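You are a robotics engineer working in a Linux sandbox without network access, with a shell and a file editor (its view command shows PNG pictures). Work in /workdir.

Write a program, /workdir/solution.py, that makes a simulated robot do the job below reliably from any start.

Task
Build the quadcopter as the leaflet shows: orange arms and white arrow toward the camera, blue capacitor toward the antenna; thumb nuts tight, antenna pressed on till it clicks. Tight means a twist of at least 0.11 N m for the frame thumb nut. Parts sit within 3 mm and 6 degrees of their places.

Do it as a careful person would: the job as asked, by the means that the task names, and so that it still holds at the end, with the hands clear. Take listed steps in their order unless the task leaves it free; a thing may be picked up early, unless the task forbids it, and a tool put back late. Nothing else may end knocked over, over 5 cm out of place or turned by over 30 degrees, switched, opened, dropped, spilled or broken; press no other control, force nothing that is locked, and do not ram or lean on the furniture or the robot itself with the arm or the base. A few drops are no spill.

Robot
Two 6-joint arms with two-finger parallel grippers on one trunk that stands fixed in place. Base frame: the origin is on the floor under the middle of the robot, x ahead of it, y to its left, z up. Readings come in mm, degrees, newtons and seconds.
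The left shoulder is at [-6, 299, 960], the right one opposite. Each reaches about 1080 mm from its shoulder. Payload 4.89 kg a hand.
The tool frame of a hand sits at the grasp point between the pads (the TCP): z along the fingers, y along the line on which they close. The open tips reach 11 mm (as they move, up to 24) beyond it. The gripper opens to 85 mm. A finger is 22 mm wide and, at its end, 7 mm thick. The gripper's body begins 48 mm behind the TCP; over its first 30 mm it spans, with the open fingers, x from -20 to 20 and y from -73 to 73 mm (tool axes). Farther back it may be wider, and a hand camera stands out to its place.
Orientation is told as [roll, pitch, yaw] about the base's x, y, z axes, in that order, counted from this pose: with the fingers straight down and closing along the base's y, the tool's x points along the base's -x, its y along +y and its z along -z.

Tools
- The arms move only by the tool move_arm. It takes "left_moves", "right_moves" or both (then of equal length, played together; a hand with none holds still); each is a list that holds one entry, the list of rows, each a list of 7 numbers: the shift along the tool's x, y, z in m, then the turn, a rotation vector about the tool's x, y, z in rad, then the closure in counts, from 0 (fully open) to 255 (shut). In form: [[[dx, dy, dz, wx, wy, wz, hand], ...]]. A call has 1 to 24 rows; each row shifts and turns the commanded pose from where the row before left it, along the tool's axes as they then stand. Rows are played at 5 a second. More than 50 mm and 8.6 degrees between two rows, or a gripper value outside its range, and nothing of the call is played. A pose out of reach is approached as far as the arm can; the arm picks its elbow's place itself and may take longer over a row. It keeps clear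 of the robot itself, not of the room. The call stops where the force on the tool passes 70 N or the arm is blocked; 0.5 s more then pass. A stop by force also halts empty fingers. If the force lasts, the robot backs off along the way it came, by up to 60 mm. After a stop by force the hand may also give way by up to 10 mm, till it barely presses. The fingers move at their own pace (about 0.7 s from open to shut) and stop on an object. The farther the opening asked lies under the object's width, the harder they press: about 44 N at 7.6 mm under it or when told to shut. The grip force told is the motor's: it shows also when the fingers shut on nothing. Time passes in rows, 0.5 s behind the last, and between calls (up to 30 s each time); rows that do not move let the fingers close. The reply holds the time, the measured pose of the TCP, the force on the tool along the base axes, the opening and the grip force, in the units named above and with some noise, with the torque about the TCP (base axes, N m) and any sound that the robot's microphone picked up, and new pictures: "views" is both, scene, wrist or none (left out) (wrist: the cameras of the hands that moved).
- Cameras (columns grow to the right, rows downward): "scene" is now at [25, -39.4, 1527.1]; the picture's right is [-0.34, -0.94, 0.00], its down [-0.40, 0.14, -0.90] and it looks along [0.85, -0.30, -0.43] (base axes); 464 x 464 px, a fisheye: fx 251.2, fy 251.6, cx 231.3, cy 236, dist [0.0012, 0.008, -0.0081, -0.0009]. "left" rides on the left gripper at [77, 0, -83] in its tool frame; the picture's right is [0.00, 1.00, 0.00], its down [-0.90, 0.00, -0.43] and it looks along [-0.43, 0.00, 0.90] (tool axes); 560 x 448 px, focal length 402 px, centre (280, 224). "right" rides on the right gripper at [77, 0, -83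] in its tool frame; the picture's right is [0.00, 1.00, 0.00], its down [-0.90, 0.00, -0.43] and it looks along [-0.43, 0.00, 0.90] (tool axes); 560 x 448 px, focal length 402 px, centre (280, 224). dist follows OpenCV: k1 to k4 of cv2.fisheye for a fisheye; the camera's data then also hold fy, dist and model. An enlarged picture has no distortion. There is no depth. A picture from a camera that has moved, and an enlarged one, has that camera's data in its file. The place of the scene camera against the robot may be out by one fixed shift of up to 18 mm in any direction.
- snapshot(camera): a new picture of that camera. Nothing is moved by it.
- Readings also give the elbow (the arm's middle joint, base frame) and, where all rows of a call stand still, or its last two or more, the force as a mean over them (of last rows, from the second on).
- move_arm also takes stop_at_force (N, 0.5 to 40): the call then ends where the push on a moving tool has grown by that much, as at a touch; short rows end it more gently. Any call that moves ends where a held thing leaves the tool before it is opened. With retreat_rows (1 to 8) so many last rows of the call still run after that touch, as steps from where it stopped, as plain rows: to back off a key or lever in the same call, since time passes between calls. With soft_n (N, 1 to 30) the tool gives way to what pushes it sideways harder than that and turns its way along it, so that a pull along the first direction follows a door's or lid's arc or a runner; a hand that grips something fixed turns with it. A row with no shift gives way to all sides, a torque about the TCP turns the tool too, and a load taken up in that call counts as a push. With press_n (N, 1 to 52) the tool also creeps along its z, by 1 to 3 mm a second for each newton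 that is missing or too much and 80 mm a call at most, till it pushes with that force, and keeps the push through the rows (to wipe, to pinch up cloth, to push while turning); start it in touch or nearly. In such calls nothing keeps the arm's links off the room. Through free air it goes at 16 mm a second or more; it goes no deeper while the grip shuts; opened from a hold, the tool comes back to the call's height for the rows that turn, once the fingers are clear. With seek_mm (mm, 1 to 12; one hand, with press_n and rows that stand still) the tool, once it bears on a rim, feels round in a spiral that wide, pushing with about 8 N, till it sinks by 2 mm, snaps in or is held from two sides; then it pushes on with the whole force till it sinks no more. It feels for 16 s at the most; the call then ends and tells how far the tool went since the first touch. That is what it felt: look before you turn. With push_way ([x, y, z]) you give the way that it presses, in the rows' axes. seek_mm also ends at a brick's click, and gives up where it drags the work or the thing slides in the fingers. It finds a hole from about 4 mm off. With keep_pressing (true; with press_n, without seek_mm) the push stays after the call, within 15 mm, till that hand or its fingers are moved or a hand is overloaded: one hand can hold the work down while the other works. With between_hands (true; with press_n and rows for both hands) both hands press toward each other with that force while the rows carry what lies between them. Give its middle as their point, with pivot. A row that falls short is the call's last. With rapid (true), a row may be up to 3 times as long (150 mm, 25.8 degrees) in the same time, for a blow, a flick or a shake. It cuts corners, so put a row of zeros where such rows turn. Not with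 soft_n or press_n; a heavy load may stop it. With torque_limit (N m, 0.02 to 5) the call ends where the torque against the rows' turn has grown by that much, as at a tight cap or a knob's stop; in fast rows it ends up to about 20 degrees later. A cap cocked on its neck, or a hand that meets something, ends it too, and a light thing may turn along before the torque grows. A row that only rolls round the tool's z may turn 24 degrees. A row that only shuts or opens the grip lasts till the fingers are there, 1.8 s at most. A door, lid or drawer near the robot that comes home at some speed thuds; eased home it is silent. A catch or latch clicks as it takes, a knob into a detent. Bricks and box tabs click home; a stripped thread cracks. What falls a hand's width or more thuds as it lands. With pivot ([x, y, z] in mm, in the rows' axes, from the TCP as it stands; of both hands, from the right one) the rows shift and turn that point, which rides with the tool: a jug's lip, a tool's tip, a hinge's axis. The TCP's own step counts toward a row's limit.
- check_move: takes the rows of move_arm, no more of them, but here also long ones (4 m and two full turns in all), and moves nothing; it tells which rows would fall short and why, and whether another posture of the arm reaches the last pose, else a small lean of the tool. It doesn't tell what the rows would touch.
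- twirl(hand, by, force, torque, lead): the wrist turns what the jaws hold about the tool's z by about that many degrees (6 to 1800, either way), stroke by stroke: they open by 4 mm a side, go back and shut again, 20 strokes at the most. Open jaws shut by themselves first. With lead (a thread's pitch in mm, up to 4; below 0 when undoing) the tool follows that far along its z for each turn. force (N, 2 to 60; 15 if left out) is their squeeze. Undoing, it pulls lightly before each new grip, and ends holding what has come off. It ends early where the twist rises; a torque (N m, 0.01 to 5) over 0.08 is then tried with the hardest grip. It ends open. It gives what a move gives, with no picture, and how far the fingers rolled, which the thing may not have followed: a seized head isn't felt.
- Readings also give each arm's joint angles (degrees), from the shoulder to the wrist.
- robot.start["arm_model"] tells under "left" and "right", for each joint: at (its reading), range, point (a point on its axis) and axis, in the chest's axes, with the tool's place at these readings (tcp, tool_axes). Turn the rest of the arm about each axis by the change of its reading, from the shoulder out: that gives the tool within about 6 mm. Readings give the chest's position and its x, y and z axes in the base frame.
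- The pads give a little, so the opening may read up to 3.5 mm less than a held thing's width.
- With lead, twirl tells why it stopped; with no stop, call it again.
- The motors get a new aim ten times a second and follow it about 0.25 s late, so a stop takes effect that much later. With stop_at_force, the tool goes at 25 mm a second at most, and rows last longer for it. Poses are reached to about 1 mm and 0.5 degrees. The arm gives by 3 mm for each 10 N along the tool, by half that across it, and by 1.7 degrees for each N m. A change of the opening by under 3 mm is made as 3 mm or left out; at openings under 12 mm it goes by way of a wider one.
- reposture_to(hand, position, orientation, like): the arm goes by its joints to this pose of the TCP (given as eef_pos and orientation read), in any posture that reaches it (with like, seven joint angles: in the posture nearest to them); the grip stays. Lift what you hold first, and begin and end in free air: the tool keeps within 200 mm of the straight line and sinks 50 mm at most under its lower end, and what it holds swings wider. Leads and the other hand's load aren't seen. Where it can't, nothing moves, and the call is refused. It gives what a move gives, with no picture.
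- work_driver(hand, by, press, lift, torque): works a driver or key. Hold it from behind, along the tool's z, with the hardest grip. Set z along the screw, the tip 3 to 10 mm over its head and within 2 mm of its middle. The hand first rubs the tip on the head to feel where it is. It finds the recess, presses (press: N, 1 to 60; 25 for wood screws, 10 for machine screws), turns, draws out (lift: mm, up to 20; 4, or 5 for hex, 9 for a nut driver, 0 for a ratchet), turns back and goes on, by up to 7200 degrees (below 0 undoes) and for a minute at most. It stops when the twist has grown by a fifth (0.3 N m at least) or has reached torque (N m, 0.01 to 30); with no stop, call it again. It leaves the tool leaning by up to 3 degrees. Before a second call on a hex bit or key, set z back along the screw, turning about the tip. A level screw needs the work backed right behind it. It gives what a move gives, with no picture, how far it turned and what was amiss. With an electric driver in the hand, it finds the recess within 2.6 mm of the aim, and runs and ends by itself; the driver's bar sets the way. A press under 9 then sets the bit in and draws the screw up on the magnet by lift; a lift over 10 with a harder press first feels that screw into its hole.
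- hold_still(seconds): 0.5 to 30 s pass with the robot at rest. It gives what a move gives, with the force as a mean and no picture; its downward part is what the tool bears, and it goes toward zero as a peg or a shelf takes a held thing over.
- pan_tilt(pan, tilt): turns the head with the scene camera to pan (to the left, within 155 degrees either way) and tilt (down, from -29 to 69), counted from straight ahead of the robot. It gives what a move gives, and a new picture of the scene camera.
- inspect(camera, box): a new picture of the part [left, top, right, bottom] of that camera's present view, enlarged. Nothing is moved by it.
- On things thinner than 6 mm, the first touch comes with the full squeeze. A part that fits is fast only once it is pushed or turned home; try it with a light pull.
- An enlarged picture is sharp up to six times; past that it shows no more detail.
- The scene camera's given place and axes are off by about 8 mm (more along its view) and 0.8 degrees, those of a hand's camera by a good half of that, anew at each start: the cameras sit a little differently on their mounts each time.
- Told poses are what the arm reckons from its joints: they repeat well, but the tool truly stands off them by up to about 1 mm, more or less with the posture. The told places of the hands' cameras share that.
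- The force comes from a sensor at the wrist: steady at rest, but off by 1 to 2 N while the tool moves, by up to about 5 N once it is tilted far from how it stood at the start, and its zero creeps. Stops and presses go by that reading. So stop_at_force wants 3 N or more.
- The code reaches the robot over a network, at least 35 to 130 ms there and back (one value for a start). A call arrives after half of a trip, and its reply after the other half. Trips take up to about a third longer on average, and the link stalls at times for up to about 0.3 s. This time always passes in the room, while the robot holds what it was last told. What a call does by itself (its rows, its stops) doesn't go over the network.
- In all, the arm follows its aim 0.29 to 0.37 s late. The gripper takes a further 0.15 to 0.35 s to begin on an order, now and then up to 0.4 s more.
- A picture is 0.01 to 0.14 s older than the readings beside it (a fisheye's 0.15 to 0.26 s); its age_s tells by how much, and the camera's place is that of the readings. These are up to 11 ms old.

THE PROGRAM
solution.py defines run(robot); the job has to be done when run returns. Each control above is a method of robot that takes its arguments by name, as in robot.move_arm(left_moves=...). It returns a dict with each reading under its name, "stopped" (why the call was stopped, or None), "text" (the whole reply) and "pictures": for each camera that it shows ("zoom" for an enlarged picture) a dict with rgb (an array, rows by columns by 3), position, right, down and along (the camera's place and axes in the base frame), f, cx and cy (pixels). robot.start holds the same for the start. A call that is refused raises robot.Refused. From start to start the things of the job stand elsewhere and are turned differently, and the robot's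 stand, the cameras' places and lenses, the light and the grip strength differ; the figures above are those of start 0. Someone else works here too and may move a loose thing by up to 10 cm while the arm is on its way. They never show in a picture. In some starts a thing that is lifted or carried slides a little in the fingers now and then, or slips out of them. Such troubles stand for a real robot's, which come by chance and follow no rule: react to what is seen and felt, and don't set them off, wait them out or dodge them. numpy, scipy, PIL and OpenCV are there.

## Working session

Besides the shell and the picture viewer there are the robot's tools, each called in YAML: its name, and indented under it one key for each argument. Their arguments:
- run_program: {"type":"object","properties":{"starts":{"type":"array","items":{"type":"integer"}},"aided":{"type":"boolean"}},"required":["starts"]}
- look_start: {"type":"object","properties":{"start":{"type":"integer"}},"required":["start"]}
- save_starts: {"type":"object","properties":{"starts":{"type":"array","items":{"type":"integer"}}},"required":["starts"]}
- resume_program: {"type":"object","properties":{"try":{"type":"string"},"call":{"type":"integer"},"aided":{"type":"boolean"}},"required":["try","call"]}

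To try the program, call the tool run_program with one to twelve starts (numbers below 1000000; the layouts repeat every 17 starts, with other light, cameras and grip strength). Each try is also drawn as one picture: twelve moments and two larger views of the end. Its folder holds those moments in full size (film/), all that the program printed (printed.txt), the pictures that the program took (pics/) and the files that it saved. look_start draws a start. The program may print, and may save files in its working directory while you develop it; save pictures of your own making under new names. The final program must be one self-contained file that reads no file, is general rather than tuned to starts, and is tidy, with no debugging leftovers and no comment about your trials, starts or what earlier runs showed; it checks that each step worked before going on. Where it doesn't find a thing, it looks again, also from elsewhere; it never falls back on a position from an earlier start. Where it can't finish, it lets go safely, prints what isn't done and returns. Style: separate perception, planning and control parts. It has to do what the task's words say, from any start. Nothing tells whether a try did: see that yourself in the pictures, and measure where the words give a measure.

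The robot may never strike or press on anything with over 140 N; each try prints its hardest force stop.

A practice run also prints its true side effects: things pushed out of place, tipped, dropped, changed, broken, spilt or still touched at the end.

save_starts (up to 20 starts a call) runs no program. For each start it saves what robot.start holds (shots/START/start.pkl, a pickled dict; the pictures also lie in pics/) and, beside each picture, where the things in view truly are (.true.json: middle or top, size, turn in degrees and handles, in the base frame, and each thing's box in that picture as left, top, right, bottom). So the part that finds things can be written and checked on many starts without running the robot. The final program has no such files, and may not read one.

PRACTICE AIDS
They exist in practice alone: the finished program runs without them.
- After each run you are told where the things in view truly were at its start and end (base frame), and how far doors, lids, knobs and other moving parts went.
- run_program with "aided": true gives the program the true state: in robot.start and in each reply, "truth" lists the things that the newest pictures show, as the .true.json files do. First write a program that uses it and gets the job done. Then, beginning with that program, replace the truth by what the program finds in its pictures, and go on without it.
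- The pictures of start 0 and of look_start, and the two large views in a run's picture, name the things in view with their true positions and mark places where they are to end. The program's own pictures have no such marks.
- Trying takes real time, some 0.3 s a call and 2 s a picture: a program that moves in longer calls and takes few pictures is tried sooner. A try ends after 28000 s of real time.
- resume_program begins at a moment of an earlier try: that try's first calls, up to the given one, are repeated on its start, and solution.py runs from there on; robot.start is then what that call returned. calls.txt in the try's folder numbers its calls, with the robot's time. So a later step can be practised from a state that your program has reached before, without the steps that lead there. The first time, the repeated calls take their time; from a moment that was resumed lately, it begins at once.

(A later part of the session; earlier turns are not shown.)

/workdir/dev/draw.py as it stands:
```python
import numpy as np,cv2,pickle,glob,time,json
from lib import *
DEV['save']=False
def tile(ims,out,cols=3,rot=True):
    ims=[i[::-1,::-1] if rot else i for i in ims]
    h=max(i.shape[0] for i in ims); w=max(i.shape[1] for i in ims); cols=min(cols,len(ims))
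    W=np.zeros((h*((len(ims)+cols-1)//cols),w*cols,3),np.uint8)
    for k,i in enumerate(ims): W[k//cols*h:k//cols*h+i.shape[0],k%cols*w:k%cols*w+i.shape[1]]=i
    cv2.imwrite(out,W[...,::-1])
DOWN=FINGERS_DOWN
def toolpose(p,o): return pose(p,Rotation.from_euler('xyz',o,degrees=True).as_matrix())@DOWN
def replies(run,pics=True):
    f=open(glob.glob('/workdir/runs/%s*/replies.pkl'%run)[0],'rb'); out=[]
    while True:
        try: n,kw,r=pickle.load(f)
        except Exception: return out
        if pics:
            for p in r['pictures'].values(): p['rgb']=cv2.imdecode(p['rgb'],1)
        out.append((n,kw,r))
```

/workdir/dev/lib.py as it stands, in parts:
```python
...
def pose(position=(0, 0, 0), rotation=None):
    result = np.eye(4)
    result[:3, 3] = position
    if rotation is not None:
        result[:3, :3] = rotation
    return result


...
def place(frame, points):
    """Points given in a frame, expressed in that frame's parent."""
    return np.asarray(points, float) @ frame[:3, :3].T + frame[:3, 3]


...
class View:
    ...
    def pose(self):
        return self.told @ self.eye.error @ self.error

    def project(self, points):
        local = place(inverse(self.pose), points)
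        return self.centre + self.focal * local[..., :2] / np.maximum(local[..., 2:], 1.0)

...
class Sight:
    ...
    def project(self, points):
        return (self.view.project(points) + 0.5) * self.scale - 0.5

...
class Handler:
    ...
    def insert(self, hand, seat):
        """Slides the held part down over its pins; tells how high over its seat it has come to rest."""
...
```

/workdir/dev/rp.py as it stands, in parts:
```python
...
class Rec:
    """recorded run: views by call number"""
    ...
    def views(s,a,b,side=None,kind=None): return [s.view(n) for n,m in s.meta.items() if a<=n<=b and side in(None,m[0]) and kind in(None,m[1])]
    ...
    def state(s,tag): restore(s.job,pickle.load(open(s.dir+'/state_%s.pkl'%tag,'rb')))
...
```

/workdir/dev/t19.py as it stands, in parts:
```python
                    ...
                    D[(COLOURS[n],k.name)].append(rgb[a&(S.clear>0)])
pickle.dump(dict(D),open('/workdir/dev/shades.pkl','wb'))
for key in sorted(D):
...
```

View /workdir/pics/a.png

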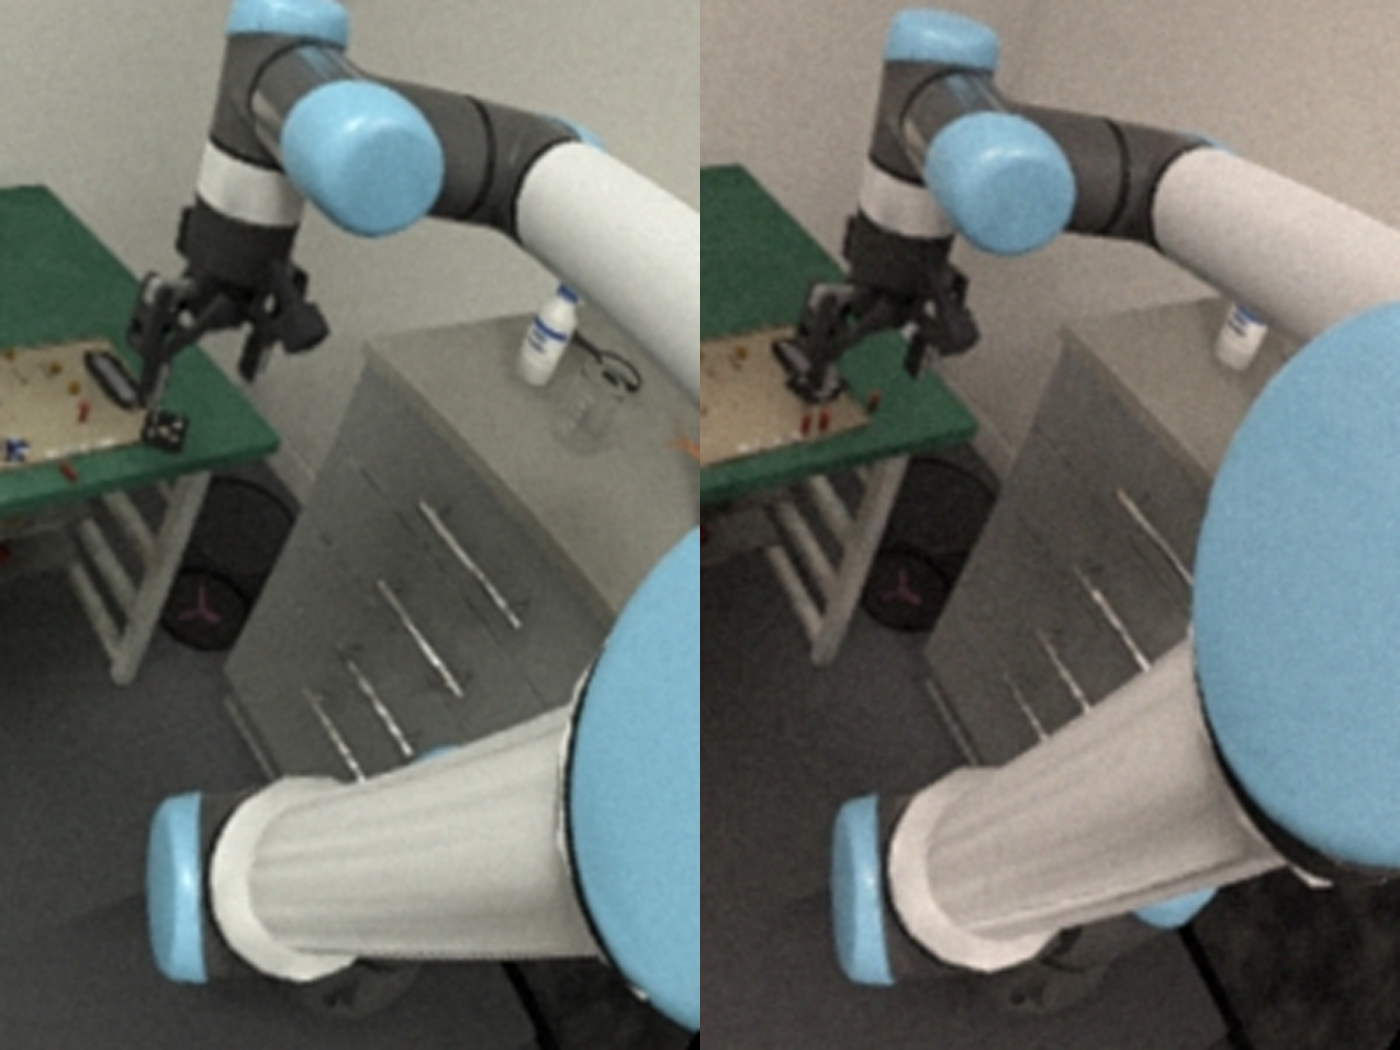

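```bash
cd /workdir && python3 - <<'E'
import json,glob,numpy as np
c=json.load(open(glob.glob('/workdir/shots/6/pics/*scene.json')[0]))
def ray(u,v):
    x=(264+u/3.5-c['cx'])/c['f']; y=(100+v/3.5-c['cy'])/c['f']; t=np.hypot(x,y)
    return np.sin(t)*(x*np.array(c['right'])+y*np.array(c['down']))/t+np.cos(t)*np.array(c['along'])
P=np.array(c['position'])
on=lambda u,v,z:(P+ray(u,v)*(z-P[2])/ray(u,v)[2]).round()
print('mat corner',on(278,438,740),'cab',on(365,340,900),on(615,615,900),'bottle',on(538,378,900),'jar',on(580,440,900),'top',[on(570,288,z) for z in(1000,1030,1060)])
E
for s in 12 15; do echo "--- $s"; grep -E "DROP|TROUBLE|ADMITTED|plan |fell|=== r|pressed|dragged| shut " runs/027_start$s/log.txt | cut -c1-230 | head -105; done
```

```text
mat corner [ 673. -799.  740.] cab [ 663. -892.  900.] [ 172. -886.  900.] bottle [  523. -1143.   900.] jar [  400. -1097.   900.] top [array([  588., -1249.,  1000.]), array([  553., -1175.,  1030.]), array([  518., -1100.,  1060.])]
--- 12
#57 plan bottom plate right 0.21 (760.65 -184.10 739.26 y58.68 l0.13) False (740.00 -200.00 740.00 y90.00 l0.00) grip 58 [0.00 0.00 -23.69 | 0.00 0.00 0.00] 5.00
#67  shut 58.00 [-0.06 -0.59 -1.01 | 0.31 -0.07 0.06] [-0.7 -1.5  1. ]
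#85  shut 18.40 [-0.26 0.45 0.12 | -0.10 -0.20 -0.29] [-0.6 -0.4  1.5]
#90 DROP thumb nut (665.06 -268.72 780.84 y-15.88 l33.10) 0.00
#99    ADMITTED err [ 1.  -1.3  1.6] yaw 0 lean 10/0
#99 plan thumb nut right 1.01 (678.42 -248.22 741.74 y1.00 l10.18) True (720.02 -231.72 788.97 y0.50 l0.01) grip 17 [0.00 0.00 -27.52 | 0.00 0.00 0.00] 5.00
#110  shut 18.00 [0.18 0.24 0.52 | -0.21 -0.20 0.05] [-0.3 -1.   0.8]
#119 === result thumb nut OK
#130  shut 17.60 [-0.07 -0.54 0.13 | -0.27 0.13 0.01] [ 0.6 -0.4  0.9]
#136 DROP antenna (778.30 -60.03 777.70 y-4.16 l29.34) 0.00
#146    ADMITTED err [ 0.8 -0.7  0.8] yaw 0 lean 87/87
#146 plan antenna right 6.20 (764.46 -63.02 746.24 y-164.45 l87.48) False (725.00 -80.00 740.00 y-45.00 l0.00) grip 17.60 [-19.33 0.00 -75.58 | 0.00 45.00 0.00] 5.00
#155  shut 18.00 [0.17 -0.39 -0.24 | 0.12 -0.06 0.24] [-0.4 -1.1  2. ]
#164 plan antenna right 0.04 (725.06 -79.29 740.25 y-44.74 l0.38) True (741.42 -281.92 754.91 y0.45 l0.01) grip 17.60 [0.00 0.00 -77.51 | 0.00 0.00 0.00] 5.00
#173  shut 17.20 [0.35 -0.05 0.31 | 0.03 0.36 0.11] [-0.7 -1.1  2. ]
#181 === result antenna OK
#191  shut 10.80 [0.00 -0.19 -0.33 | -0.27 -0.07 0.15] [-0.4 -0.9  1.2]
#197 DROP standoff (794.48 -257.90 834.04 y-12.47 l66.63) 0.00
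#206    ADMITTED err [ 0.7 -0.6  0.5] yaw 0 lean 90/90
#206 plan standoff right 6.62 (874.71 -296.38 745.45 y43.68 l90.00) True (719.19 -232.01 758.35 y0.23 l0.02) grip 10.50 [22.39 0.00 -36.63 | 0.00 -45.00 0.00] 5.00
#215  shut 10.00 [-0.41 -0.45 -0.05 | -0.00 -0.20 -0.09] [ 1.1 -0.5  2. ]
#224 === result standoff OK
#233  shut 18.00 [0.07 -0.50 -0.67 | 0.09 -0.00 -0.26] [-1.  -1.9  1.3]
#238 DROP thumb nut (766.16 -329.57 776.55 y13.24 l12.61) 0.00
#247    ADMITTED err [ 0.6 -0.7 -0.3] yaw 0 lean 0/180
#247 plan thumb nut right 1.34 (696.61 -330.67 739.76 y-26.12 l0.01) True (719.23 -231.82 788.89 y0.45 l0.03) grip 17 [0.00 0.00 -27.52 | 0.00 0.00 0.00] 5.00
#253 plan thumb nut right 4.69 (696.92 -330.56 737.92 y-84.90 l2.57) False (785.00 -305.00 740.02 y0.00 l0.00) grip 17 [4.00 0.00 -30.52 | 0.00 0.00 0.00] 5.00
#262  shut 18.40 [0.30 -0.55 -0.15 | -0.06 0.19 -0.05] [-0.2 -1.7  1. ]
#271 plan thumb nut right 3.50 (784.90 -305.06 737.14 y0.21 l0.22) False (785.00 -305.00 740.02 y0.00 l0.00) grip 17 [0.00 0.00 -30.52 | 0.00 0.00 0.00] 5.00
#280  shut 18.40 [0.11 0.50 -0.46 | -0.02 0.06 0.46] [-0.3 -1.7  2.1]
#289 plan thumb nut right 0.68 (785.22 -304.78 737.94 y-0.37 l0.32) True (719.23 -231.82 788.89 y0.45 l0.03) grip 17 [0.00 0.00 -27.52 | 0.00 0.00 0.00] 5.00
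#295 plan thumb nut right 3.69 (784.66 -304.55 737.61 y-29.96 l3.34) False (785.00 -305.00 740.02 y0.00 l0.00) grip 17 [0.00 0.00 -30.52 | 0.00 0.00 0.00] 5.00
#304  shut 18.40 [-0.27 -0.16 0.50 | -0.10 0.20 0.15] [-0.5 -1.   1.4]
#313 plan thumb nut right 0.73 (785.27 -305.10 737.83 y0.23 l0.13) True (719.23 -231.82 788.89 y0.45 l0.03) grip 17 [0.00 0.00 -27.52 | 0.00 0.00 0.00] 5.00
#319 plan thumb nut right 0.98 (784.50 -305.12 738.16 y-29.81 l2.24) True (719.23 -231.82 788.89 y0.45 l0.03) grip 17 [0.00 0.00 -27.52 | 0.00 0.00 0.00] 5.00
#325 plan thumb nut right 3.77 (784.49 -305.05 737.92 y-60.28 l4.15) False (785.00 -305.00 740.02 y0.00 l0.00) grip 17 [0.00 0.00 -30.52 | 0.00 0.00 0.00] 5.00
#334  shut 16.80 [-0.09 0.17 -0.50 | 0.23 -0.05 -0.08] [-0.3 -0.8  1.9]
#343 plan thumb nut right 3.49 (784.70 -304.33 737.50 y0.02 l0.07) False (785.00 -305.00 740.02 y0.00 l0.00) grip 17 [0.00 0.00 -30.52 | 0.00 0.00 0.00] 5.00
#353  shut 17.20 [-0.17 0.60 -0.36 | -0.00 0.20 0.03] [-0.4 -1.1  1.4]
#362 plan thumb nut right 0.01 (784.86 -304.54 738.63 y-0.08 l0.11) True (719.23 -231.82 788.89 y0.45 l0.03) grip 17 [0.00 0.00 -27.52 | 0.00 0.00 0.00] 5.00
#371  shut 16.80 [-0.36 0.22 0.37 | 0.29 -0.12 -0.24] [-0.4 -0.9  1.2]
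#379 === result thumb nut OK
#390  shut 58.00 [-0.90 -0.43 3.98 | 0.21 -0.26 0.32] [ 0.3 -1.1  5. ]
#396 DROP top plate (771.18 -292.81 815.27 y-0.26 l36.20) 0.00
#405    ADMITTED err [ 0.7 -0.9  1.6] yaw -0 lean 14/15
#405 plan top plate right 8.35 (761.83 -315.47 750.70 y-2.21 l13.80) DRAG (760.86 -313.45 780.75 y150.00 l180.00) [-45.   0.   0.]
#410  pressed [0.02 0.23 1.00 | 0.30 -0.00 -0.00] [-0.1 -0.6  3.9]
#411  dragged [-45.0023358   -0.58735496  -2.70197672] [ 0.5 -2.   0.8]
#419    ADMITTED err [ 1.1 -0.4  0.6] yaw 0 lean 10/11
#419 plan top plate right 7.86 (752.28 -316.06 749.67 y-0.56 l10.27) DRAG (751.25 -314.02 779.66 y-150.00 l180.00) [-43.  12.   0.]
#424  pressed [0.09 0.44 0.55 | -0.00 -0.10 0.00] [-1.5 -1.   4.7]
#425  dragged [-44.0969013   12.33656808  -2.14781427] [-0.3 -1.5  1.6]
#433    ADMITTED err [ 1.1 -0.6  1.3] yaw -0 lean 9/9
#433 plan top plate right 6.58 (731.23 -315.38 748.31 y179.73 l8.73) DRAG (732.23 -317.48 777.34 y150.00 l180.00) [-29.   8.   0.]
#438  pressed [-0.80 0.32 1.07 | -0.30 -0.20 0.10] [-1.5 -1.3  4.8]
#439  dragged [-28.24899736   6.87930186  -1.87024288] [ 0.1 -2.5  3. ]
#447    ADMITTED err [1.1 0.  0.4] yaw -0 lean 12/11
#447 plan top plate right 6.70 (703.16 -310.61 746.51 y172.81 l11.63) DRAG (697.53 -304.39 776.20 y180.00 l180.00) [-4. 14.  0.]
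#452  pressed [-0.14 0.04 0.53 | 0.00 0.00 -0.10] [-1.9 -0.5  5.4]
#453  dragged [-3.55682048 13.74320013  0.06726933] [ 0.1 -2.7  4.6]
#461    ADMITTED err [ 1.2 -0.2  0.6] yaw 0 lean 11/11
#461 plan top plate right 4.92 (696.43 -295.90 746.64 y152.03 l11.49) True (740.19 -198.79 786.40 y89.96 l0.02) grip 58 [0.00 0.00 -22.89 | 0.00 0.00 0.00] 5.00
#473  shut 58.00 [0.44 -0.34 3.07 | -0.18 -0.07 -0.00] [-0.3 -1.   5.6]
#482 === result top plate OK
#492  shut 39.20 [-0.33 0.31 0.29 | -0.03 -0.02 0.27] [-1.7 -1.5  4.8]
#497 DROP flight controller (784.80 -250.30 825.69 y-94.90 l58.60) 0.00
#506    ADMITTED err [ 0.1 -0.   2.1] yaw -180 lean 163/161
#506 plan flight controller right 5.43 (871.41 -274.16 755.97 y-172.66 l162.93) False (830.00 -395.00 755.02 y-150.00 l180.00) grip 39 [0.00 0.45 13.71 | 127.28 127.28 -0.00] 5.00
#512 plan flight controller right 5.68 (871.86 -274.46 755.07 y-172.80 l160.97) False (830.00 -395.00 755.02 y-150.00 l180.00) grip 39 [0.00 -6.55 14.71 | 127.28 127.28 -0.00] 5.00
#521  shut 39.20 [0.42 -0.25 -0.20 | 0.10 0.02 -0.13] [ 0.  -0.3  2.4]
#530 plan flight controller right 10.10 (829.81 -394.86 753.79 y-150.28 l179.75) False (814.00 -398.74 764.93 y-105.00 l75.00) grip 39 [-12.53 0.00 17.65 | 0.00 150.00 0.00] 5.00
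#540  shut 38.80 [0.35 -0.55 0.22 | -0.07 -0.01 -0.14] [ 0.  -0.5  4.4]
#550 plan flight controller right 9.29 (814.14 -398.85 763.58 y-104.44 l75.32) False (830.00 -395.00 744.00 y-105.00 l0.00) grip 39 [-11.36 -0.00 -25.87 | -46.59 -0.00 -173.87] 5.00
#557 plan flight controller right 4.46 (811.40 -415.60 748.69 y73.16 l12.54) True (740.03 -199.28 769.34 y89.78 l0.03) grip 39 [-7.00 0.00 -25.92 | 0.00 0.00 0.00] 5.00
#568  shut 38.80 [-0.02 -0.42 1.97 | -0.02 0.09 0.06] [-0.6 -0.8  1.4]
#576 === result flight controller OK
#586  shut 42.00 [-1.08 -0.19 1.69 | -0.11 0.00 -0.01] [-1.1 -0.5  5.5]
#591 DROP speed controller (774.39 -390.07 801.99 y-52.95 l45.70) 0.00
#600    ADMITTED err [ 0.6 -0.1  0.4] yaw 1 lean 0/0
#600 plan speed controller right 1.42 (771.99 -395.40 744.44 y-74.17 l0.07) True (740.03 -199.28 761.34 y89.78 l0.03) grip 42 [0.00 0.00 -23.31 | 0.00 0.00 0.00] 2.50
#610  shut 42.00 [0.12 0.70 0.61 | -0.10 0.04 0.05] [-1.1 -1.3  5.6]
#618 === result speed controller OK
#628  shut 33.60 [-0.26 -0.25 -0.35 | 0.07 0.10 0.00] [-0.6 -1.4  1.4]
#633 DROP clamp plate (768.94 -451.34 810.75 y-62.51 l55.01) 0.00
#642    ADMITTED err [ 1.  -0.8  0.2] yaw 1 lean 9/9
#642 plan clamp plate right 1.23 (772.73 -472.86 749.29 y117.58 l9.46) True (740.03 -199.29 755.84 y89.78 l0.03) grip 33.50 [-13.00 0.00 -32.46 | 0.00 0.00 0.00] 5.00
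#652  shut 33.60 [0.32 0.80 0.18 | 0.16 -0.19 0.25] [ 0.6 -0.9  2. ]
#660 === result clamp plate OK
#670  shut 32.00 [-0.10 0.05 0.10 | 0.29 -0.23 0.10] [-0.1 -0.8  0.3]
#675 DROP nose camera (730.35 37.02 836.96 y-34.65 l66.65) 0.00
#684    ADMITTED err [ 0.2 -0.4  0. ] yaw 1 lean 0/0
#684 plan orange motor arm left 3.64 (691.47 145.06 754.82 y-92.35 l0.12) False (691.99 205.00 745.92 y0.00 l5.40) grip 28 [-105.00 0.00 -34.89 | 0.00 0.00 0.00] 5.00
#693  shut 27.20 [-0.67 0.33 -0.09 | 0.05 -0.14 0.01] [ 0.6 -0.3  0. ]
#702 plan nose camera left 9.67 (712.52 81.69 744.09 y-136.57 l0.06) False (690.91 71.10 744.00 y-15.00 l0.00) grip 32 [-14.82 0.00 -34.47 | 0.00 30.00 0.00] 2.50
#712  shut 32.00 [-0.01 -0.43 -0.55 | 0.04 0.22 -0.23] [-0.7 -2.9  1.8]
#721 plan nose camera right 2.41 (690.93 70.85 744.45 y-15.33 l0.28) True (740.27 -137.29 750.82 y89.78 l0.03) grip 32 [-9.12 0.00 -35.38 | 0.00 15.00 0.00] 5.00
#732  shut 32.00 [0.21 0.75 -0.82 | 0.10 -0.02 0.26] [-0.5 -1.1  1.1]
#740 === result nose camera OK
--- 15
#57 plan bottom plate right 0.22 (812.52 -139.78 740.72 y-19.78 l0.04) False (790.00 -180.00 740.00 y-90.00 l0.00) grip 58 [0.00 0.00 -23.69 | 0.00 0.00 0.00] 5.00
#67  shut 58.00 [0.55 0.55 -0.97 | 0.13 0.08 -0.02] [-0.3  0.7  0.5]
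#85  shut 18.40 [-0.17 0.35 -0.49 | 0.12 -0.20 0.08] [0.3 1.  0.8]
#90 DROP thumb nut (964.49 -300.24 804.94 y5.42 l21.65) 0.00
#99    ADMITTED err [ 0.5  0.  -0.1] yaw 0 lean 90/90
#99 plan thumb nut right 8.77 (957.95 -300.43 748.93 y-29.04 l90.00) False (830.00 -290.00 740.02 y0.00 l0.00) grip 17 [18.41 0.00 -29.36 | 0.00 -36.00 0.00] 5.00
#109  shut 0.00 [0.08 0.36 0.18 | -0.13 -0.10 -0.05] [-0.5  0.7  1.6]
#110 TROUBLE the fingers did not close on the thumb nut
#118 plan thumb nut right 13.17 (961.36 -301.98 749.05 y-39.88 l90.00) False (830.00 -290.00 740.02 y0.00 l0.00) grip 17 [21.91 0.00 -29.36 | 0.00 -36.00 0.00] 5.00
#129  shut 0.00 [-0.02 -0.00 -0.14 | 0.06 -0.01 0.21] [0.2 0.6 1.9]
#130 TROUBLE the fingers did not close on the thumb nut
#138 plan thumb nut right 15.50 (960.58 -301.13 748.76 y75.39 l90.00) False (830.00 -290.00 740.02 y0.00 l0.00) grip 17 [18.41 0.00 -29.36 | 0.00 -36.00 0.00] 5.00
#148  shut 0.00 [0.14 -0.38 -0.40 | 0.28 0.21 -0.05] [0.2 1.1 2. ]
#149 TROUBLE the fingers did not close on the thumb nut
#157 plan thumb nut right 19.14 (964.28 -301.48 749.04 y172.29 l89.99) False (830.00 -290.00 740.02 y0.00 l0.00) grip 17 [21.91 0.00 -29.36 | 0.00 -36.00 0.00] 5.00
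#168  shut 0.00 [0.17 0.30 0.35 | -0.08 -0.03 -0.10] [0.1 0.7 1.8]
#169 TROUBLE the fingers did not close on the thumb nut
#177 plan thumb nut right 10.41 (967.18 -300.73 748.70 y78.76 l90.00) False (830.00 -290.00 743.02 y105.00 l0.00) grip 18 [20.24 0.00 -25.25 | 90.00 -0.00 -155.88] 5.00
#188  shut 16.80 [1.49 -0.04 2.89 | -0.14 -0.09 0.09] [0.1 0.9 1.5]
#197 plan thumb nut right 0.02 (830.51 -290.30 739.89 y104.95 l0.19) True (810.47 -146.63 788.97 y14.85 l0.01) grip 17 [0.00 0.00 -27.52 | 0.00 0.00 0.00] 5.00
#207  shut 18.40 [-0.15 -0.52 -0.06 | 0.10 0.10 0.40] [-0.4  0.6  0.8]
#215 === result thumb nut OK
#225  shut 58.00 [-0.65 0.43 6.31 | 0.16 0.19 -0.18] [-0.2  0.6  0.5]
#230 DROP top plate (777.47 -325.54 787.57 y2.69 l10.72) 0.00
#239    ADMITTED err [0.5 0.8 0.5] yaw 0 lean 3/3
#239    ADMITTED err [0.4 0.8 0.8] yaw 0 lean 6/6
#239 plan clamp plate right 1.35 (730.68 -324.60 753.77 y110.41 l6.27) False (770.00 -50.00 739.80 y0.00 l0.00) grip 33.50 [-0.00 13.00 -32.46 | 0.00 0.00 -90.00] 5.00
#249  shut 33.60 [0.18 0.05 -0.18 | 0.26 -0.07 -0.01] [-0.3  0.8  0.8]
#258 plan top plate right 2.28 (784.35 -324.28 752.45 y2.27 l3.30) True (789.63 -179.07 786.43 y90.11 l0.01) grip 58 [-12.00 0.00 -20.59 | 0.00 0.00 0.00] 5.00
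#268  shut 58.00 [0.25 0.16 5.64 | -0.03 -0.21 0.11] [-1.   0.9  0.6]
#276 === result top plate OK
#286  shut 38.90 [-0.33 0.15 2.51 | 0.02 -0.01 0.08] [-0.8  0.   2.5]
#291 DROP flight controller (901.19 -327.17 791.36 y-83.70 l44.58) 0.00
#300    ADMITTED err [0.3 0.5 1.1] yaw -0 lean 20/20
#300 plan flight controller right 5.51 (912.99 -327.68 747.37 y-81.16 l19.65) False (770.00 -290.00 740.00 y-60.00 l0.00) grip 39 [0.00 -7.77 -26.60 | -15.69 -15.69 -89.00] 5.00
#310  shut 39.10 [-0.62 0.32 4.94 | -0.17 -0.02 -0.20] [-0.4  0.7  0.7]
#319 plan flight controller right 0.29 (770.50 -289.93 741.13 y-59.98 l0.12) True (789.64 -179.07 769.43 y-89.89 l0.01) grip 39 [0.00 0.00 -23.72 | 0.00 0.00 0.00] 5.00
#329  shut 38.90 [-0.39 -0.40 3.03 | -0.10 0.01 0.17] [-0.5  0.5  0.9]
#337 === result flight controller OK
#347  shut 42.10 [0.26 -0.04 5.62 | 0.04 -0.00 0.21] [-0.4  0.6  0.6]
#352 DROP speed controller (795.02 -233.55 808.49 y-87.79 l14.04) 0.00
#361    ADMITTED err [ 0.2  1.2 -0. ] yaw 0 lean 29/29
#361 plan speed controller right 2.87 (805.88 -261.02 750.49 y-82.90 l28.60) True (789.70 -178.88 761.41 y-89.95 l0.01) grip 42 [3.87 0.00 -26.21 | 0.00 -10.00 0.00] 5.00
#371  shut 42.10 [-1.21 0.28 4.94 | -0.11 -0.12 0.06] [-0.2  0.1  0.7]
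#379 === result speed controller OK
#388  shut 10.30 [0.39 0.18 -0.65 | 0.01 0.13 -0.10] [-0.4  1.2  0.5]
#393 DROP standoff (750.21 -573.80 776.12 y-31.79 l7.30) 0.00
#402    ADMITTED err [0.2 0.  0.5] yaw 0 lean 90/90
#402 plan standoff right 6.31 (745.01 -564.00 749.51 y-42.48 l90.00) True (810.67 -146.86 758.42 y45.05 l0.01) grip 10.50 [22.39 0.00 -36.63 | 0.00 -45.00 0.00] 5.00
#411  shut 0.00 [0.22 0.01 0.23 | -0.10 0.09 0.10] [ 0.1 -0.6  0.6]
#412 TROUBLE the fingers did not close on the standoff
#421    ADMITTED err [0.5 0.3 0.5] yaw 0 lean 90/90
#421 plan standoff right 7.06 (729.36 -582.48 749.53 y97.53 l90.00) True (810.67 -146.86 758.42 y45.05 l0.01) grip 10.50 [22.39 0.00 -36.63 | 0.00 -45.00 0.00] 5.00
#430  shut 0.00 [0.03 -0.08 -0.52 | -0.02 0.10 -0.08] [ 0.3 -0.9  1. ]
#431 TROUBLE the fingers did not close on the standoff
#440 plan standoff right 10.26 (732.17 -550.05 749.27 y-135.66 l90.00) True (810.67 -146.86 758.42 y15.05 l0.01) grip 10.50 [17.29 0.00 -39.29 | 0.00 -30.00 0.00] 5.00
#450  shut 9.90 [-0.13 -0.01 -0.46 | -0.04 -0.20 0.01] [ 0.6 -1.8  0.7]
#458 === result standoff OK
#467  shut 33.60 [-0.36 0.18 0.43 | -0.09 0.14 0.03] [-1.4  1.   0.5]
#472 DROP clamp plate (785.90 -108.42 818.46 y0.23 l11.65) 0.00
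#481    ADMITTED err [1.1 1.  0.4] yaw -0 lean 17/17
#481 plan clamp plate right 3.28 (788.79 -110.51 759.87 y4.51 l17.05) False (770.00 -50.00 739.80 y0.00 l0.00) grip 33.50 [-0.00 19.07 -33.22 | 11.77 11.77 -89.44] 5.00
#491  shut 33.60 [-0.27 -0.37 -0.40 | 0.16 0.04 -0.28] [-1.   0.5  1.1]
#500 plan clamp plate right 0.17 (770.12 -50.25 740.68 y-0.15 l0.29) True (789.50 -179.49 756.02 y90.03 l0.01) grip 33.50 [-13.00 0.00 -32.46 | 0.00 0.00 0.00] 5.00
#509  shut 33.60 [-0.04 0.39 -0.05 | -0.08 -0.07 -0.22] [-1.3  0.5  0.9]
#517 === result clamp plate OK
#528  shut 32.00 [-0.22 0.41 0.36 | -0.13 0.05 0.03] [-0.1  1.3  2.1]
#533 DROP nose camera (932.10 88.95 793.87 y9.60 l18.65) 0.00
#543    ADMITTED err [-0.1  1.3 -0.1] yaw 3 lean 180/176
#543 plan nose camera left 11.08 (1001.94 116.38 765.98 y-104.58 l179.97) False (699.77 -10.75 759.00 y30.00 l90.00) grip 18 [1.20 17.80 17.12 | 110.40 110.40 -29.58] 5.00
#553  shut 17.90 [0.02 0.35 -0.47 | 0.03 0.01 -0.22] [0.3 1.5 1.5]
#563 plan nose camera right 11.65 (700.20 -10.52 756.10 y30.20 l90.03) False (722.88 -173.67 743.00 y60.00 l0.00) grip 17 [1.55 26.82 -39.95 | 35.18 -35.18 84.92] 5.00
#573  shut 16.80 [0.04 -0.25 0.12 | 0.32 -0.23 0.06] [ 0.2 -1.7  0.6]
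#582 plan nose camera right 3.07 (723.15 -173.69 740.89 y59.77 l0.12) True (789.54 -241.49 751.03 y-89.97 l0.01) grip 32 [-4.62 0.00 -35.38 | 0.00 15.00 0.00] 5.00
#591  shut 32.00 [0.03 0.06 0.51 | -0.04 0.10 0.24] [-1.1  0.7  1.1]
#599 === result nose camera OK
#608  shut 17.90 [-0.95 0.64 -0.71 | 0.09 0.10 0.23] [-1.2  0.9  1.5]
#613 DROP thumb nut (792.10 -194.32 810.24 y2.25 l12.70) 0.00
#622    ADMITTED err [0.8 0.4 0.3] yaw 0 lean 11/9
#646    ADMITTED err [  69.1 -314.3   -8. ] yaw 0 lean 0/9
#646 plan thumb nut right 4.02 (800.51 -192.52 752.46 y69.64 l11.37) False (830.00 -290.00 740.02 y0.00 l0.00) grip 17 [-5.10 0.00 -31.23 | 0.00 12.00 0.00] 5.00
#652 plan thumb nut right 4.27 (799.36 -193.12 750.77 y-50.48 l9.33) False (830.00 -290.00 740.02 y0.00 l0.00) grip 17 [0.00 0.00 -30.52 | 0.00 0.00 0.00] 5.00
#663  shut 18.40 [0.27 -0.03 -0.16 | -0.15 -0.24 -0.13] [-1.   1.   1.6]
#672 plan thumb nut right 0.01 (830.27 -290.16 739.86 y-0.08 l0.10) True (810.49 -147.02 788.95 y15.41 l0.01) grip 17 [0.00 0.00 -27.52 | 0.00 0.00 0.00] 5.00
#681  shut 18.40 [-0.35 0.41 -0.10 | 0.10 -0.10 0.37] [-1.3  0.4  2.1]
#689 === result thumb nut OK
#699  shut 17.70 [-0.26 0.24 -0.10 | -0.16 -0.06 -0.09] [-1.3  0.1  1.3]
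#704 DROP antenna (916.19 103.49 779.85 y6.17 l44.02) 0.00
#713    ADMITTED err [-0.2  0.5 -0.3] yaw 0 lean 112/113
#713 plan antenna right 11.48 (918.19 97.17 778.01 y36.49 l111.67) False (860.00 -185.00 743.00 y90.00 l0.00) grip 18 [24.64 -0.02 -56.69 | 109.58 -0.00 -142.80] 5.00
#726  shut 17.70 [2.30 0.12 2.33 | 0.20 0.01 -0.07] [-0.9  1.6  2.5]
#736 plan antenna right 0.01 (860.25 -184.77 739.68 y89.94 l0.22) True (789.13 -97.17 754.95 y15.41 l0.01) grip 17.60 [0.00 0.00 -77.51 | 0.00 0.00 0.00] 5.00
#745  shut 17.70 [0.12 0.48 0.95 | -0.01 0.00 -0.07] [-0.8  0.4  1.3]
#753 === result antenna OK
```

```bash
cd /workdir && cat dev/m.py; sed -n '/#238 DROP/,/#262  shut/p' runs/027_start12/log.txt | cut -c1-200; sed -n '/#613 DROP/,/#646 plan/p' runs/027_start15/log.txt | cut -c1-200; ls runs/027_start12/o02[4-7]*
```

```text
import sys,glob,cv2,numpy as np
# m.py run cols scale patterns...
d=glob.glob('/workdir/runs/%s*'%sys.argv[1])[0]; cols=int(sys.argv[2]); sc=float(sys.argv[3])
fs=[f for p in sys.argv[4:] for f in sorted(glob.glob(d+'/'+p))]
ims=[]
for f in fs:
    i=cv2.imread(f)
    if f.endswith('png') and 'scene' not in f and 'film' not in f: i=i[::-1,::-1].copy()
    i=cv2.resize(i,None,fx=sc,fy=sc,interpolation=cv2.INTER_AREA); cv2.putText(i,f.split('/')[-1][:-4],(3,14),0,0.5,(0,255,255),1); ims.append(i)
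h=max(i.shape[0] for i in ims); w=max(i.shape[1] for i in ims); cols=min(cols,len(ims))
W=np.zeros((h*((len(ims)+cols-1)//cols),w*cols,3),np.uint8)
for k,i in enumerate(ims): W[k//cols*h:k//cols*h+i.shape[0],k%cols*w:k%cols*w+i.shape[1]]=i
cv2.imwrite('/workdir/pics/a.png',W); print(len(ims),W.shape)
#238 DROP thumb nut (766.16 -329.57 776.55 y13.24 l12.61) 0.00
#247      measure thumb nut free (696.86 -330.35 739.17 y-3.97 l2.53) 0.79 rest (696.60 -330.70 739.77 y-12.52 l0.01) 0.84 204.00
#247    new thumb nut (696.73 -331.06 740.02 y0.00 l0.00) (696.60 -330.70 739.77 y-12.52 l0.01) 0.84 204.00
#247  drone (739.99 -199.68 739.88 y90.45 l0.03) 0.75 300.00
#247      measure thumb nut free (697.04 -330.40 739.16 y-15.44 l2.92) 0.80 rest (696.61 -330.67 739.76 y-26.12 l0.01) 0.86 210.00
#247      measure thumb nut free (697.63 -331.82 738.72 y-90.20 l8.20) 0.80 rest (696.62 -330.69 739.76 y-98.62 l0.01) 0.88 213.00
#247      measure thumb nut free (694.75 -328.60 740.21 y-37.55 l16.68) 0.74 rest (696.60 -330.70 739.76 y-47.28 l0.01) 0.85 207.00
#247      measure thumb nut free (696.45 -329.88 739.17 y10.68 l5.95) 0.77 rest (696.60 -330.71 739.77 y3.22 l0.01) 0.85 207.00
#247      measure thumb nut free (696.67 -330.75 752.58 y151.19 l178.04) 0.78 rest (696.61 -330.88 752.11 y150.09 l179.99) 0.79 192.00
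#247     merits [120, 127, 118, 117, 103]
#247    admit thumb nut (696.61 -330.67 739.76 y-26.12 l0.01) 0.86 210.00
#247    ADMITTED err [ 0.6 -0.7 -0.3] yaw 0 lean 0/180
#247 plan thumb nut right 1.34 (696.61 -330.67 739.76 y-26.12 l0.01) True (719.23 -231.82 788.89 y0.45 l0.03) grip 17 [0.00 0.00 -27.52 | 0.00 0.00 0.00] 5.00
#253      measure thumb nut free (692.90 -374.50 745.97 y-5.60 l1.72) 1.00 rest (692.04 -375.98 744.03 y-7.83 l0.00) 1.00 87.03
#253      measure thumb nut free (696.92 -330.56 737.92 y-84.90 l2.57) 0.93 rest (697.04 -330.13 739.56 y-84.28 l0.01) 0.81 122.66
#253      measure thumb nut free (699.41 -336.78 741.53 y176.48 l62.13) 0.53 rest (699.36 -336.22 748.73 y-160.10 l90.00) 0.44 62.31
#253      measure thumb nut free (696.72 -330.76 737.85 y-90.40 l1.10) 0.93 rest (697.07 -330.09 739.61 y-92.20 l0.01) 0.81 121.94
#253      measure thumb nut free (696.76 -330.19 737.94 y-53.24 l5.52) 0.93 rest (697.03 -330.13 739.55 y-49.88 l0.01) 0.81 121.95
#253      measure thumb nut free (693.48 -336.36 743.10 y91.20 l67.78) 0.60 rest (693.59 -335.73 748.73 y148.14 l90.00) 0.43 60.95
#253      measure thumb nut free (696.92 -330.39 752.41 y95.50 l176.35) 0.98 rest (696.75 -331.02 752.05 y94.59 l179.98) 0.89 134.39
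#253     merits [55, 11, 56, 55, 11, 61]
#253 examined thumb nut (696.92 -330.56 737.92 y-84.90 l2.57) 0.93 141.12
#253 plan thumb nut right 4.69 (696.92 -330.56 737.92 y-84.90 l2.57) False (785.00 -305.00 740.02 y0.00 l0.00) grip 17 [4.00 0.00 -30.52 | 0.00 0.00 0.00] 5.00
#259      measure thumb nut free (692.91 -374.33 746.04 y-7.09 l1.83) 0.97 rest (692.26 -375.99 744.03 y-6.39 l0.00) 0.97 85.83
#259      measure thumb nut free (696.84 -331.14 736.56 y-86.56 l3.34) 0.93 rest (697.01 -330.22 739.65 y-87.69 l0.01) 0.63 94.89
#259      measure thumb nut free (696.76 -330.84 736.63 y-163.10 l5.56) 0.93 rest (697.04 -330.16 739.68 y-166.24 l0.01) 0.57 85.61
#259      measure thumb nut free (699.29 -337.32 740.16 y171.64 l60.67) 0.53 rest (699.14 -336.89 748.82 y-162.25 l90.00) 0.35 49.41
#259      measure thumb nut free (696.90 -330.90 736.59 y163.77 l5.40) 0.93 rest (697.01 -330.19 739.66 y170.54 l0.01) 0.59 89.46
#259      measure thumb nut free (696.80 -331.12 751.02 y92.94 l176.62) 0.98 rest (696.79 -331.26 751.75 y92.72 l179.99) 0.88 132.87
#259     merits [56, 57, 7, 56, 61]
#259 examined thumb nut (696.84 -331.14 736.56 y-86.56 l3.34) 0.93 141.32
#261  down [0.19 -0.56 -0.06 | -0.06 0.19 -0.05] [-0.2 -1.9  0.9]
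#262  shut 18.40 [0.30 -0.55 -0.15 | -0.06 0.19 -0.05] [-0.2 -1.7  1. ]
#613 DROP thumb nut (792.10 -194.32 810.24 y2.25 l12.70) 0.00
#622      measure standoff free (722.36 -181.02 737.50 y0.61 l0.94) 0.37 rest (725.29 -180.90 739.97 y1.08 l0.01) 0.43 27.00
#622    new standoff (722.24 -182.90 740.00 y0.00 l0.00) (725.29 -180.90 739.97 y1.08 l0.01) 0.43 27.00
#622    one too many
#622  drone (789.83 -179.40 739.99 y-90.03 l0.02) 0.83 464.58
#622      measure thumb nut free (800.51 -192.52 752.46 y69.64 l11.37) 0.88 rest (801.44 -194.35 740.05 y70.11 l0.00) 0.31 45.00
#622      measure thumb nut free (798.70 -192.06 752.26 y44.81 l7.54) 0.84 rest (799.88 -190.79 740.03 y45.44 l0.00) 0.15 24.00
#622      measure thumb nut free (802.12 -193.71 752.68 y58.65 l22.04) 0.84 rest (801.80 -195.00 740.00 y60.29 l0.00) 0.37 51.00
#622      measure thumb nut free (801.90 -193.07 752.64 y139.87 l18.78) 0.89 rest (801.75 -194.84 740.02 y140.63 l0.00) 0.39 54.00
#622     merits [126, 114, 116, 126]
#622    admit thumb nut (800.51 -192.52 752.46 y69.64 l11.37) 0.88 192.00
#622    ADMITTED err [0.8 0.4 0.3] yaw 0 lean 11/9
#622     merits []
#622    admit thumb nut False 0.00 0.00
#646      measure thumb nut free (868.25 -505.99 743.93 y2.49 l1.81) 0.95 rest (868.06 -506.28 744.01 y4.81 l0.00) 0.95 162.00
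#646    new thumb nut (868.17 -505.66 744.02 y0.00 l0.00) (868.06 -506.28 744.01 y4.81 l0.00) 0.95 162.00
#646      measure thumb nut free (882.59 -443.00 744.63 y-3.16 l4.72) 0.96 rest (882.04 -443.58 744.13 y-3.73 l0.01) 0.96 132.00
#646    new thumb nut (883.07 -445.47 744.02 y0.00 l0.00) (882.04 -443.58 744.13 y-3.73 l0.01) 0.96 132.00
#646  drone (789.71 -179.17 739.96 y-89.59 l0.01) 0.96 474.00
#646      measure thumb nut free (868.27 -505.89 743.99 y8.03 l2.26) 0.93 rest (868.09 -506.29 744.00 y9.70 l0.00) 0.95 159.00
#646      measure thumb nut free (867.25 -503.15 744.53 y-27.97 l17.18) 0.90 rest (868.10 -506.28 744.00 y-27.59 l0.00) 0.95 162.00
#646      measure thumb nut free (871.71 -500.09 746.41 y178.52 l37.82) 0.76 rest (868.10 -506.32 744.01 y-173.18 l0.00) 0.95 162.00
#646      measure thumb nut free (876.25 -508.70 748.88 y-179.57 l49.14) 0.62 rest (875.37 -508.28 752.82 y-104.67 l90.00) 0.82 81.00
#646      measure thumb nut free (868.94 -507.91 744.60 y179.98 l10.61) 0.95 rest (868.07 -506.29 744.01 y-179.02 l0.00) 0.95 162.00
#646      measure thumb nut free (867.55 -506.26 757.61 y-167.38 l172.88) 0.96 rest (868.28 -506.29 755.96 y-165.83 l179.99) 0.82 141.00
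#646     merits [116, 119, 116, 43, 117, 110]
#646    admit thumb nut (868.09 -506.29 744.00 y9.70 l0.00) 0.95 159.00
#646    ADMITTED err [  69.1 -314.3   -8. ] yaw 0 lean 0/9
#646      measure thumb nut free (882.59 -442.92 744.69 y-7.20 l5.05) 0.96 rest (882.03 -443.59 744.13 y-7.52 l0.00) 0.96 132.00
#646      measure thumb nut free (877.69 -439.85 751.70 y-1.65 l54.65) 0.71 rest (877.22 -438.27 752.88 y41.20 l90.00) 0.58 33.00
#646      measure thumb nut free (876.63 -445.78 755.89 y-53.05 l129.54) 0.74 rest (877.55 -446.22 752.92 y-61.26 l90.00) 0.62 39.00
#646      measure thumb nut free (886.50 -449.03 750.85 y8.40 l75.23) 0.80 rest (887.60 -448.88 752.87 y46.19 l90.00) 0.74 60.00
#646      measure thumb nut free (881.71 -443.54 756.94 y173.36 l172.87) 0.87 rest (882.13 -443.54 756.01 y174.52 l179.99) 0.83 120.00
#646     merits [41, 5, 7, 14, 25]
#646    admit thumb nut (882.03 -443.59 744.13 y-7.52 l0.00) 0.96 132.00
#646 plan thumb nut right 4.02 (800.51 -192.52 752.46 y69.64 l11.37) False (830.00 -290.00 740.02 y0.00 l0.00) grip 17 [-5.10 0.00 -31.23 | 0.00 12.00 0.00] 5.00
runs/027_start12/o0247_admit0.jpg
runs/027_start12/o0247_admit1.jpg
runs/027_start12/o0247_admit2.jpg
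runs/027_start12/o0247_drone0.jpg
runs/027_start12/o0253_take0.jpg
runs/027_start12/o0253_take1.jpg
runs/027_start12/o0259_take0.jpg
runs/027_start12/o0259_take1.jpg
runs/027_start12/o0264_held0.jpg
runs/027_start12/o0266_held0.jpg
runs/027_start12/o0277_take0.jpg
runs/027_start12/o0277_take1.jpg
```

```bash
cd /workdir && cat > /tmp/p.py <<'E'
import sys; sys.path.insert(0,'/workdir/dev')
from rp import *
ims=[]
def crop(v,P,half=22):
    c=v.project(P); s=v.focal/np.linalg.norm(P-v.pose[:3,3])*half
    M=np.array([[-160/s,0,160+160/s*c[0]],[0,-160/s,160+160/s*c[1]]]); im=cv2.warpAffine(v.raw,M,(320,320),flags=cv2.INTER_CUBIC); cv2.putText(im,str(v.call),(4,14),0,0.5,(255,255,0),1); return im
r=Rec('027_start12',300); r.state('survey')
for v in r.views(239,259): ims.append(crop(v,np.array([696.7,-330.7,746])))
for v in r.views(264,267): ims.append(crop(v,place(v.hand.pose,(0,0,22))))
for v in r.views(100,113): ims.append(crop(v,np.array([678.4,-248.2,746]) if v.call<110 else place(v.hand.pose,(0,0,22))))
while len(ims)%5: ims.append(ims[0]*0)
cv2.imwrite('/workdir/pics/a.png',np.vstack([np.hstack(ims[i:i+5]) for i in range(0,len(ims),5)])[...,::-1])
E
python3 /tmp/p.py
```

```text
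(no output)
```

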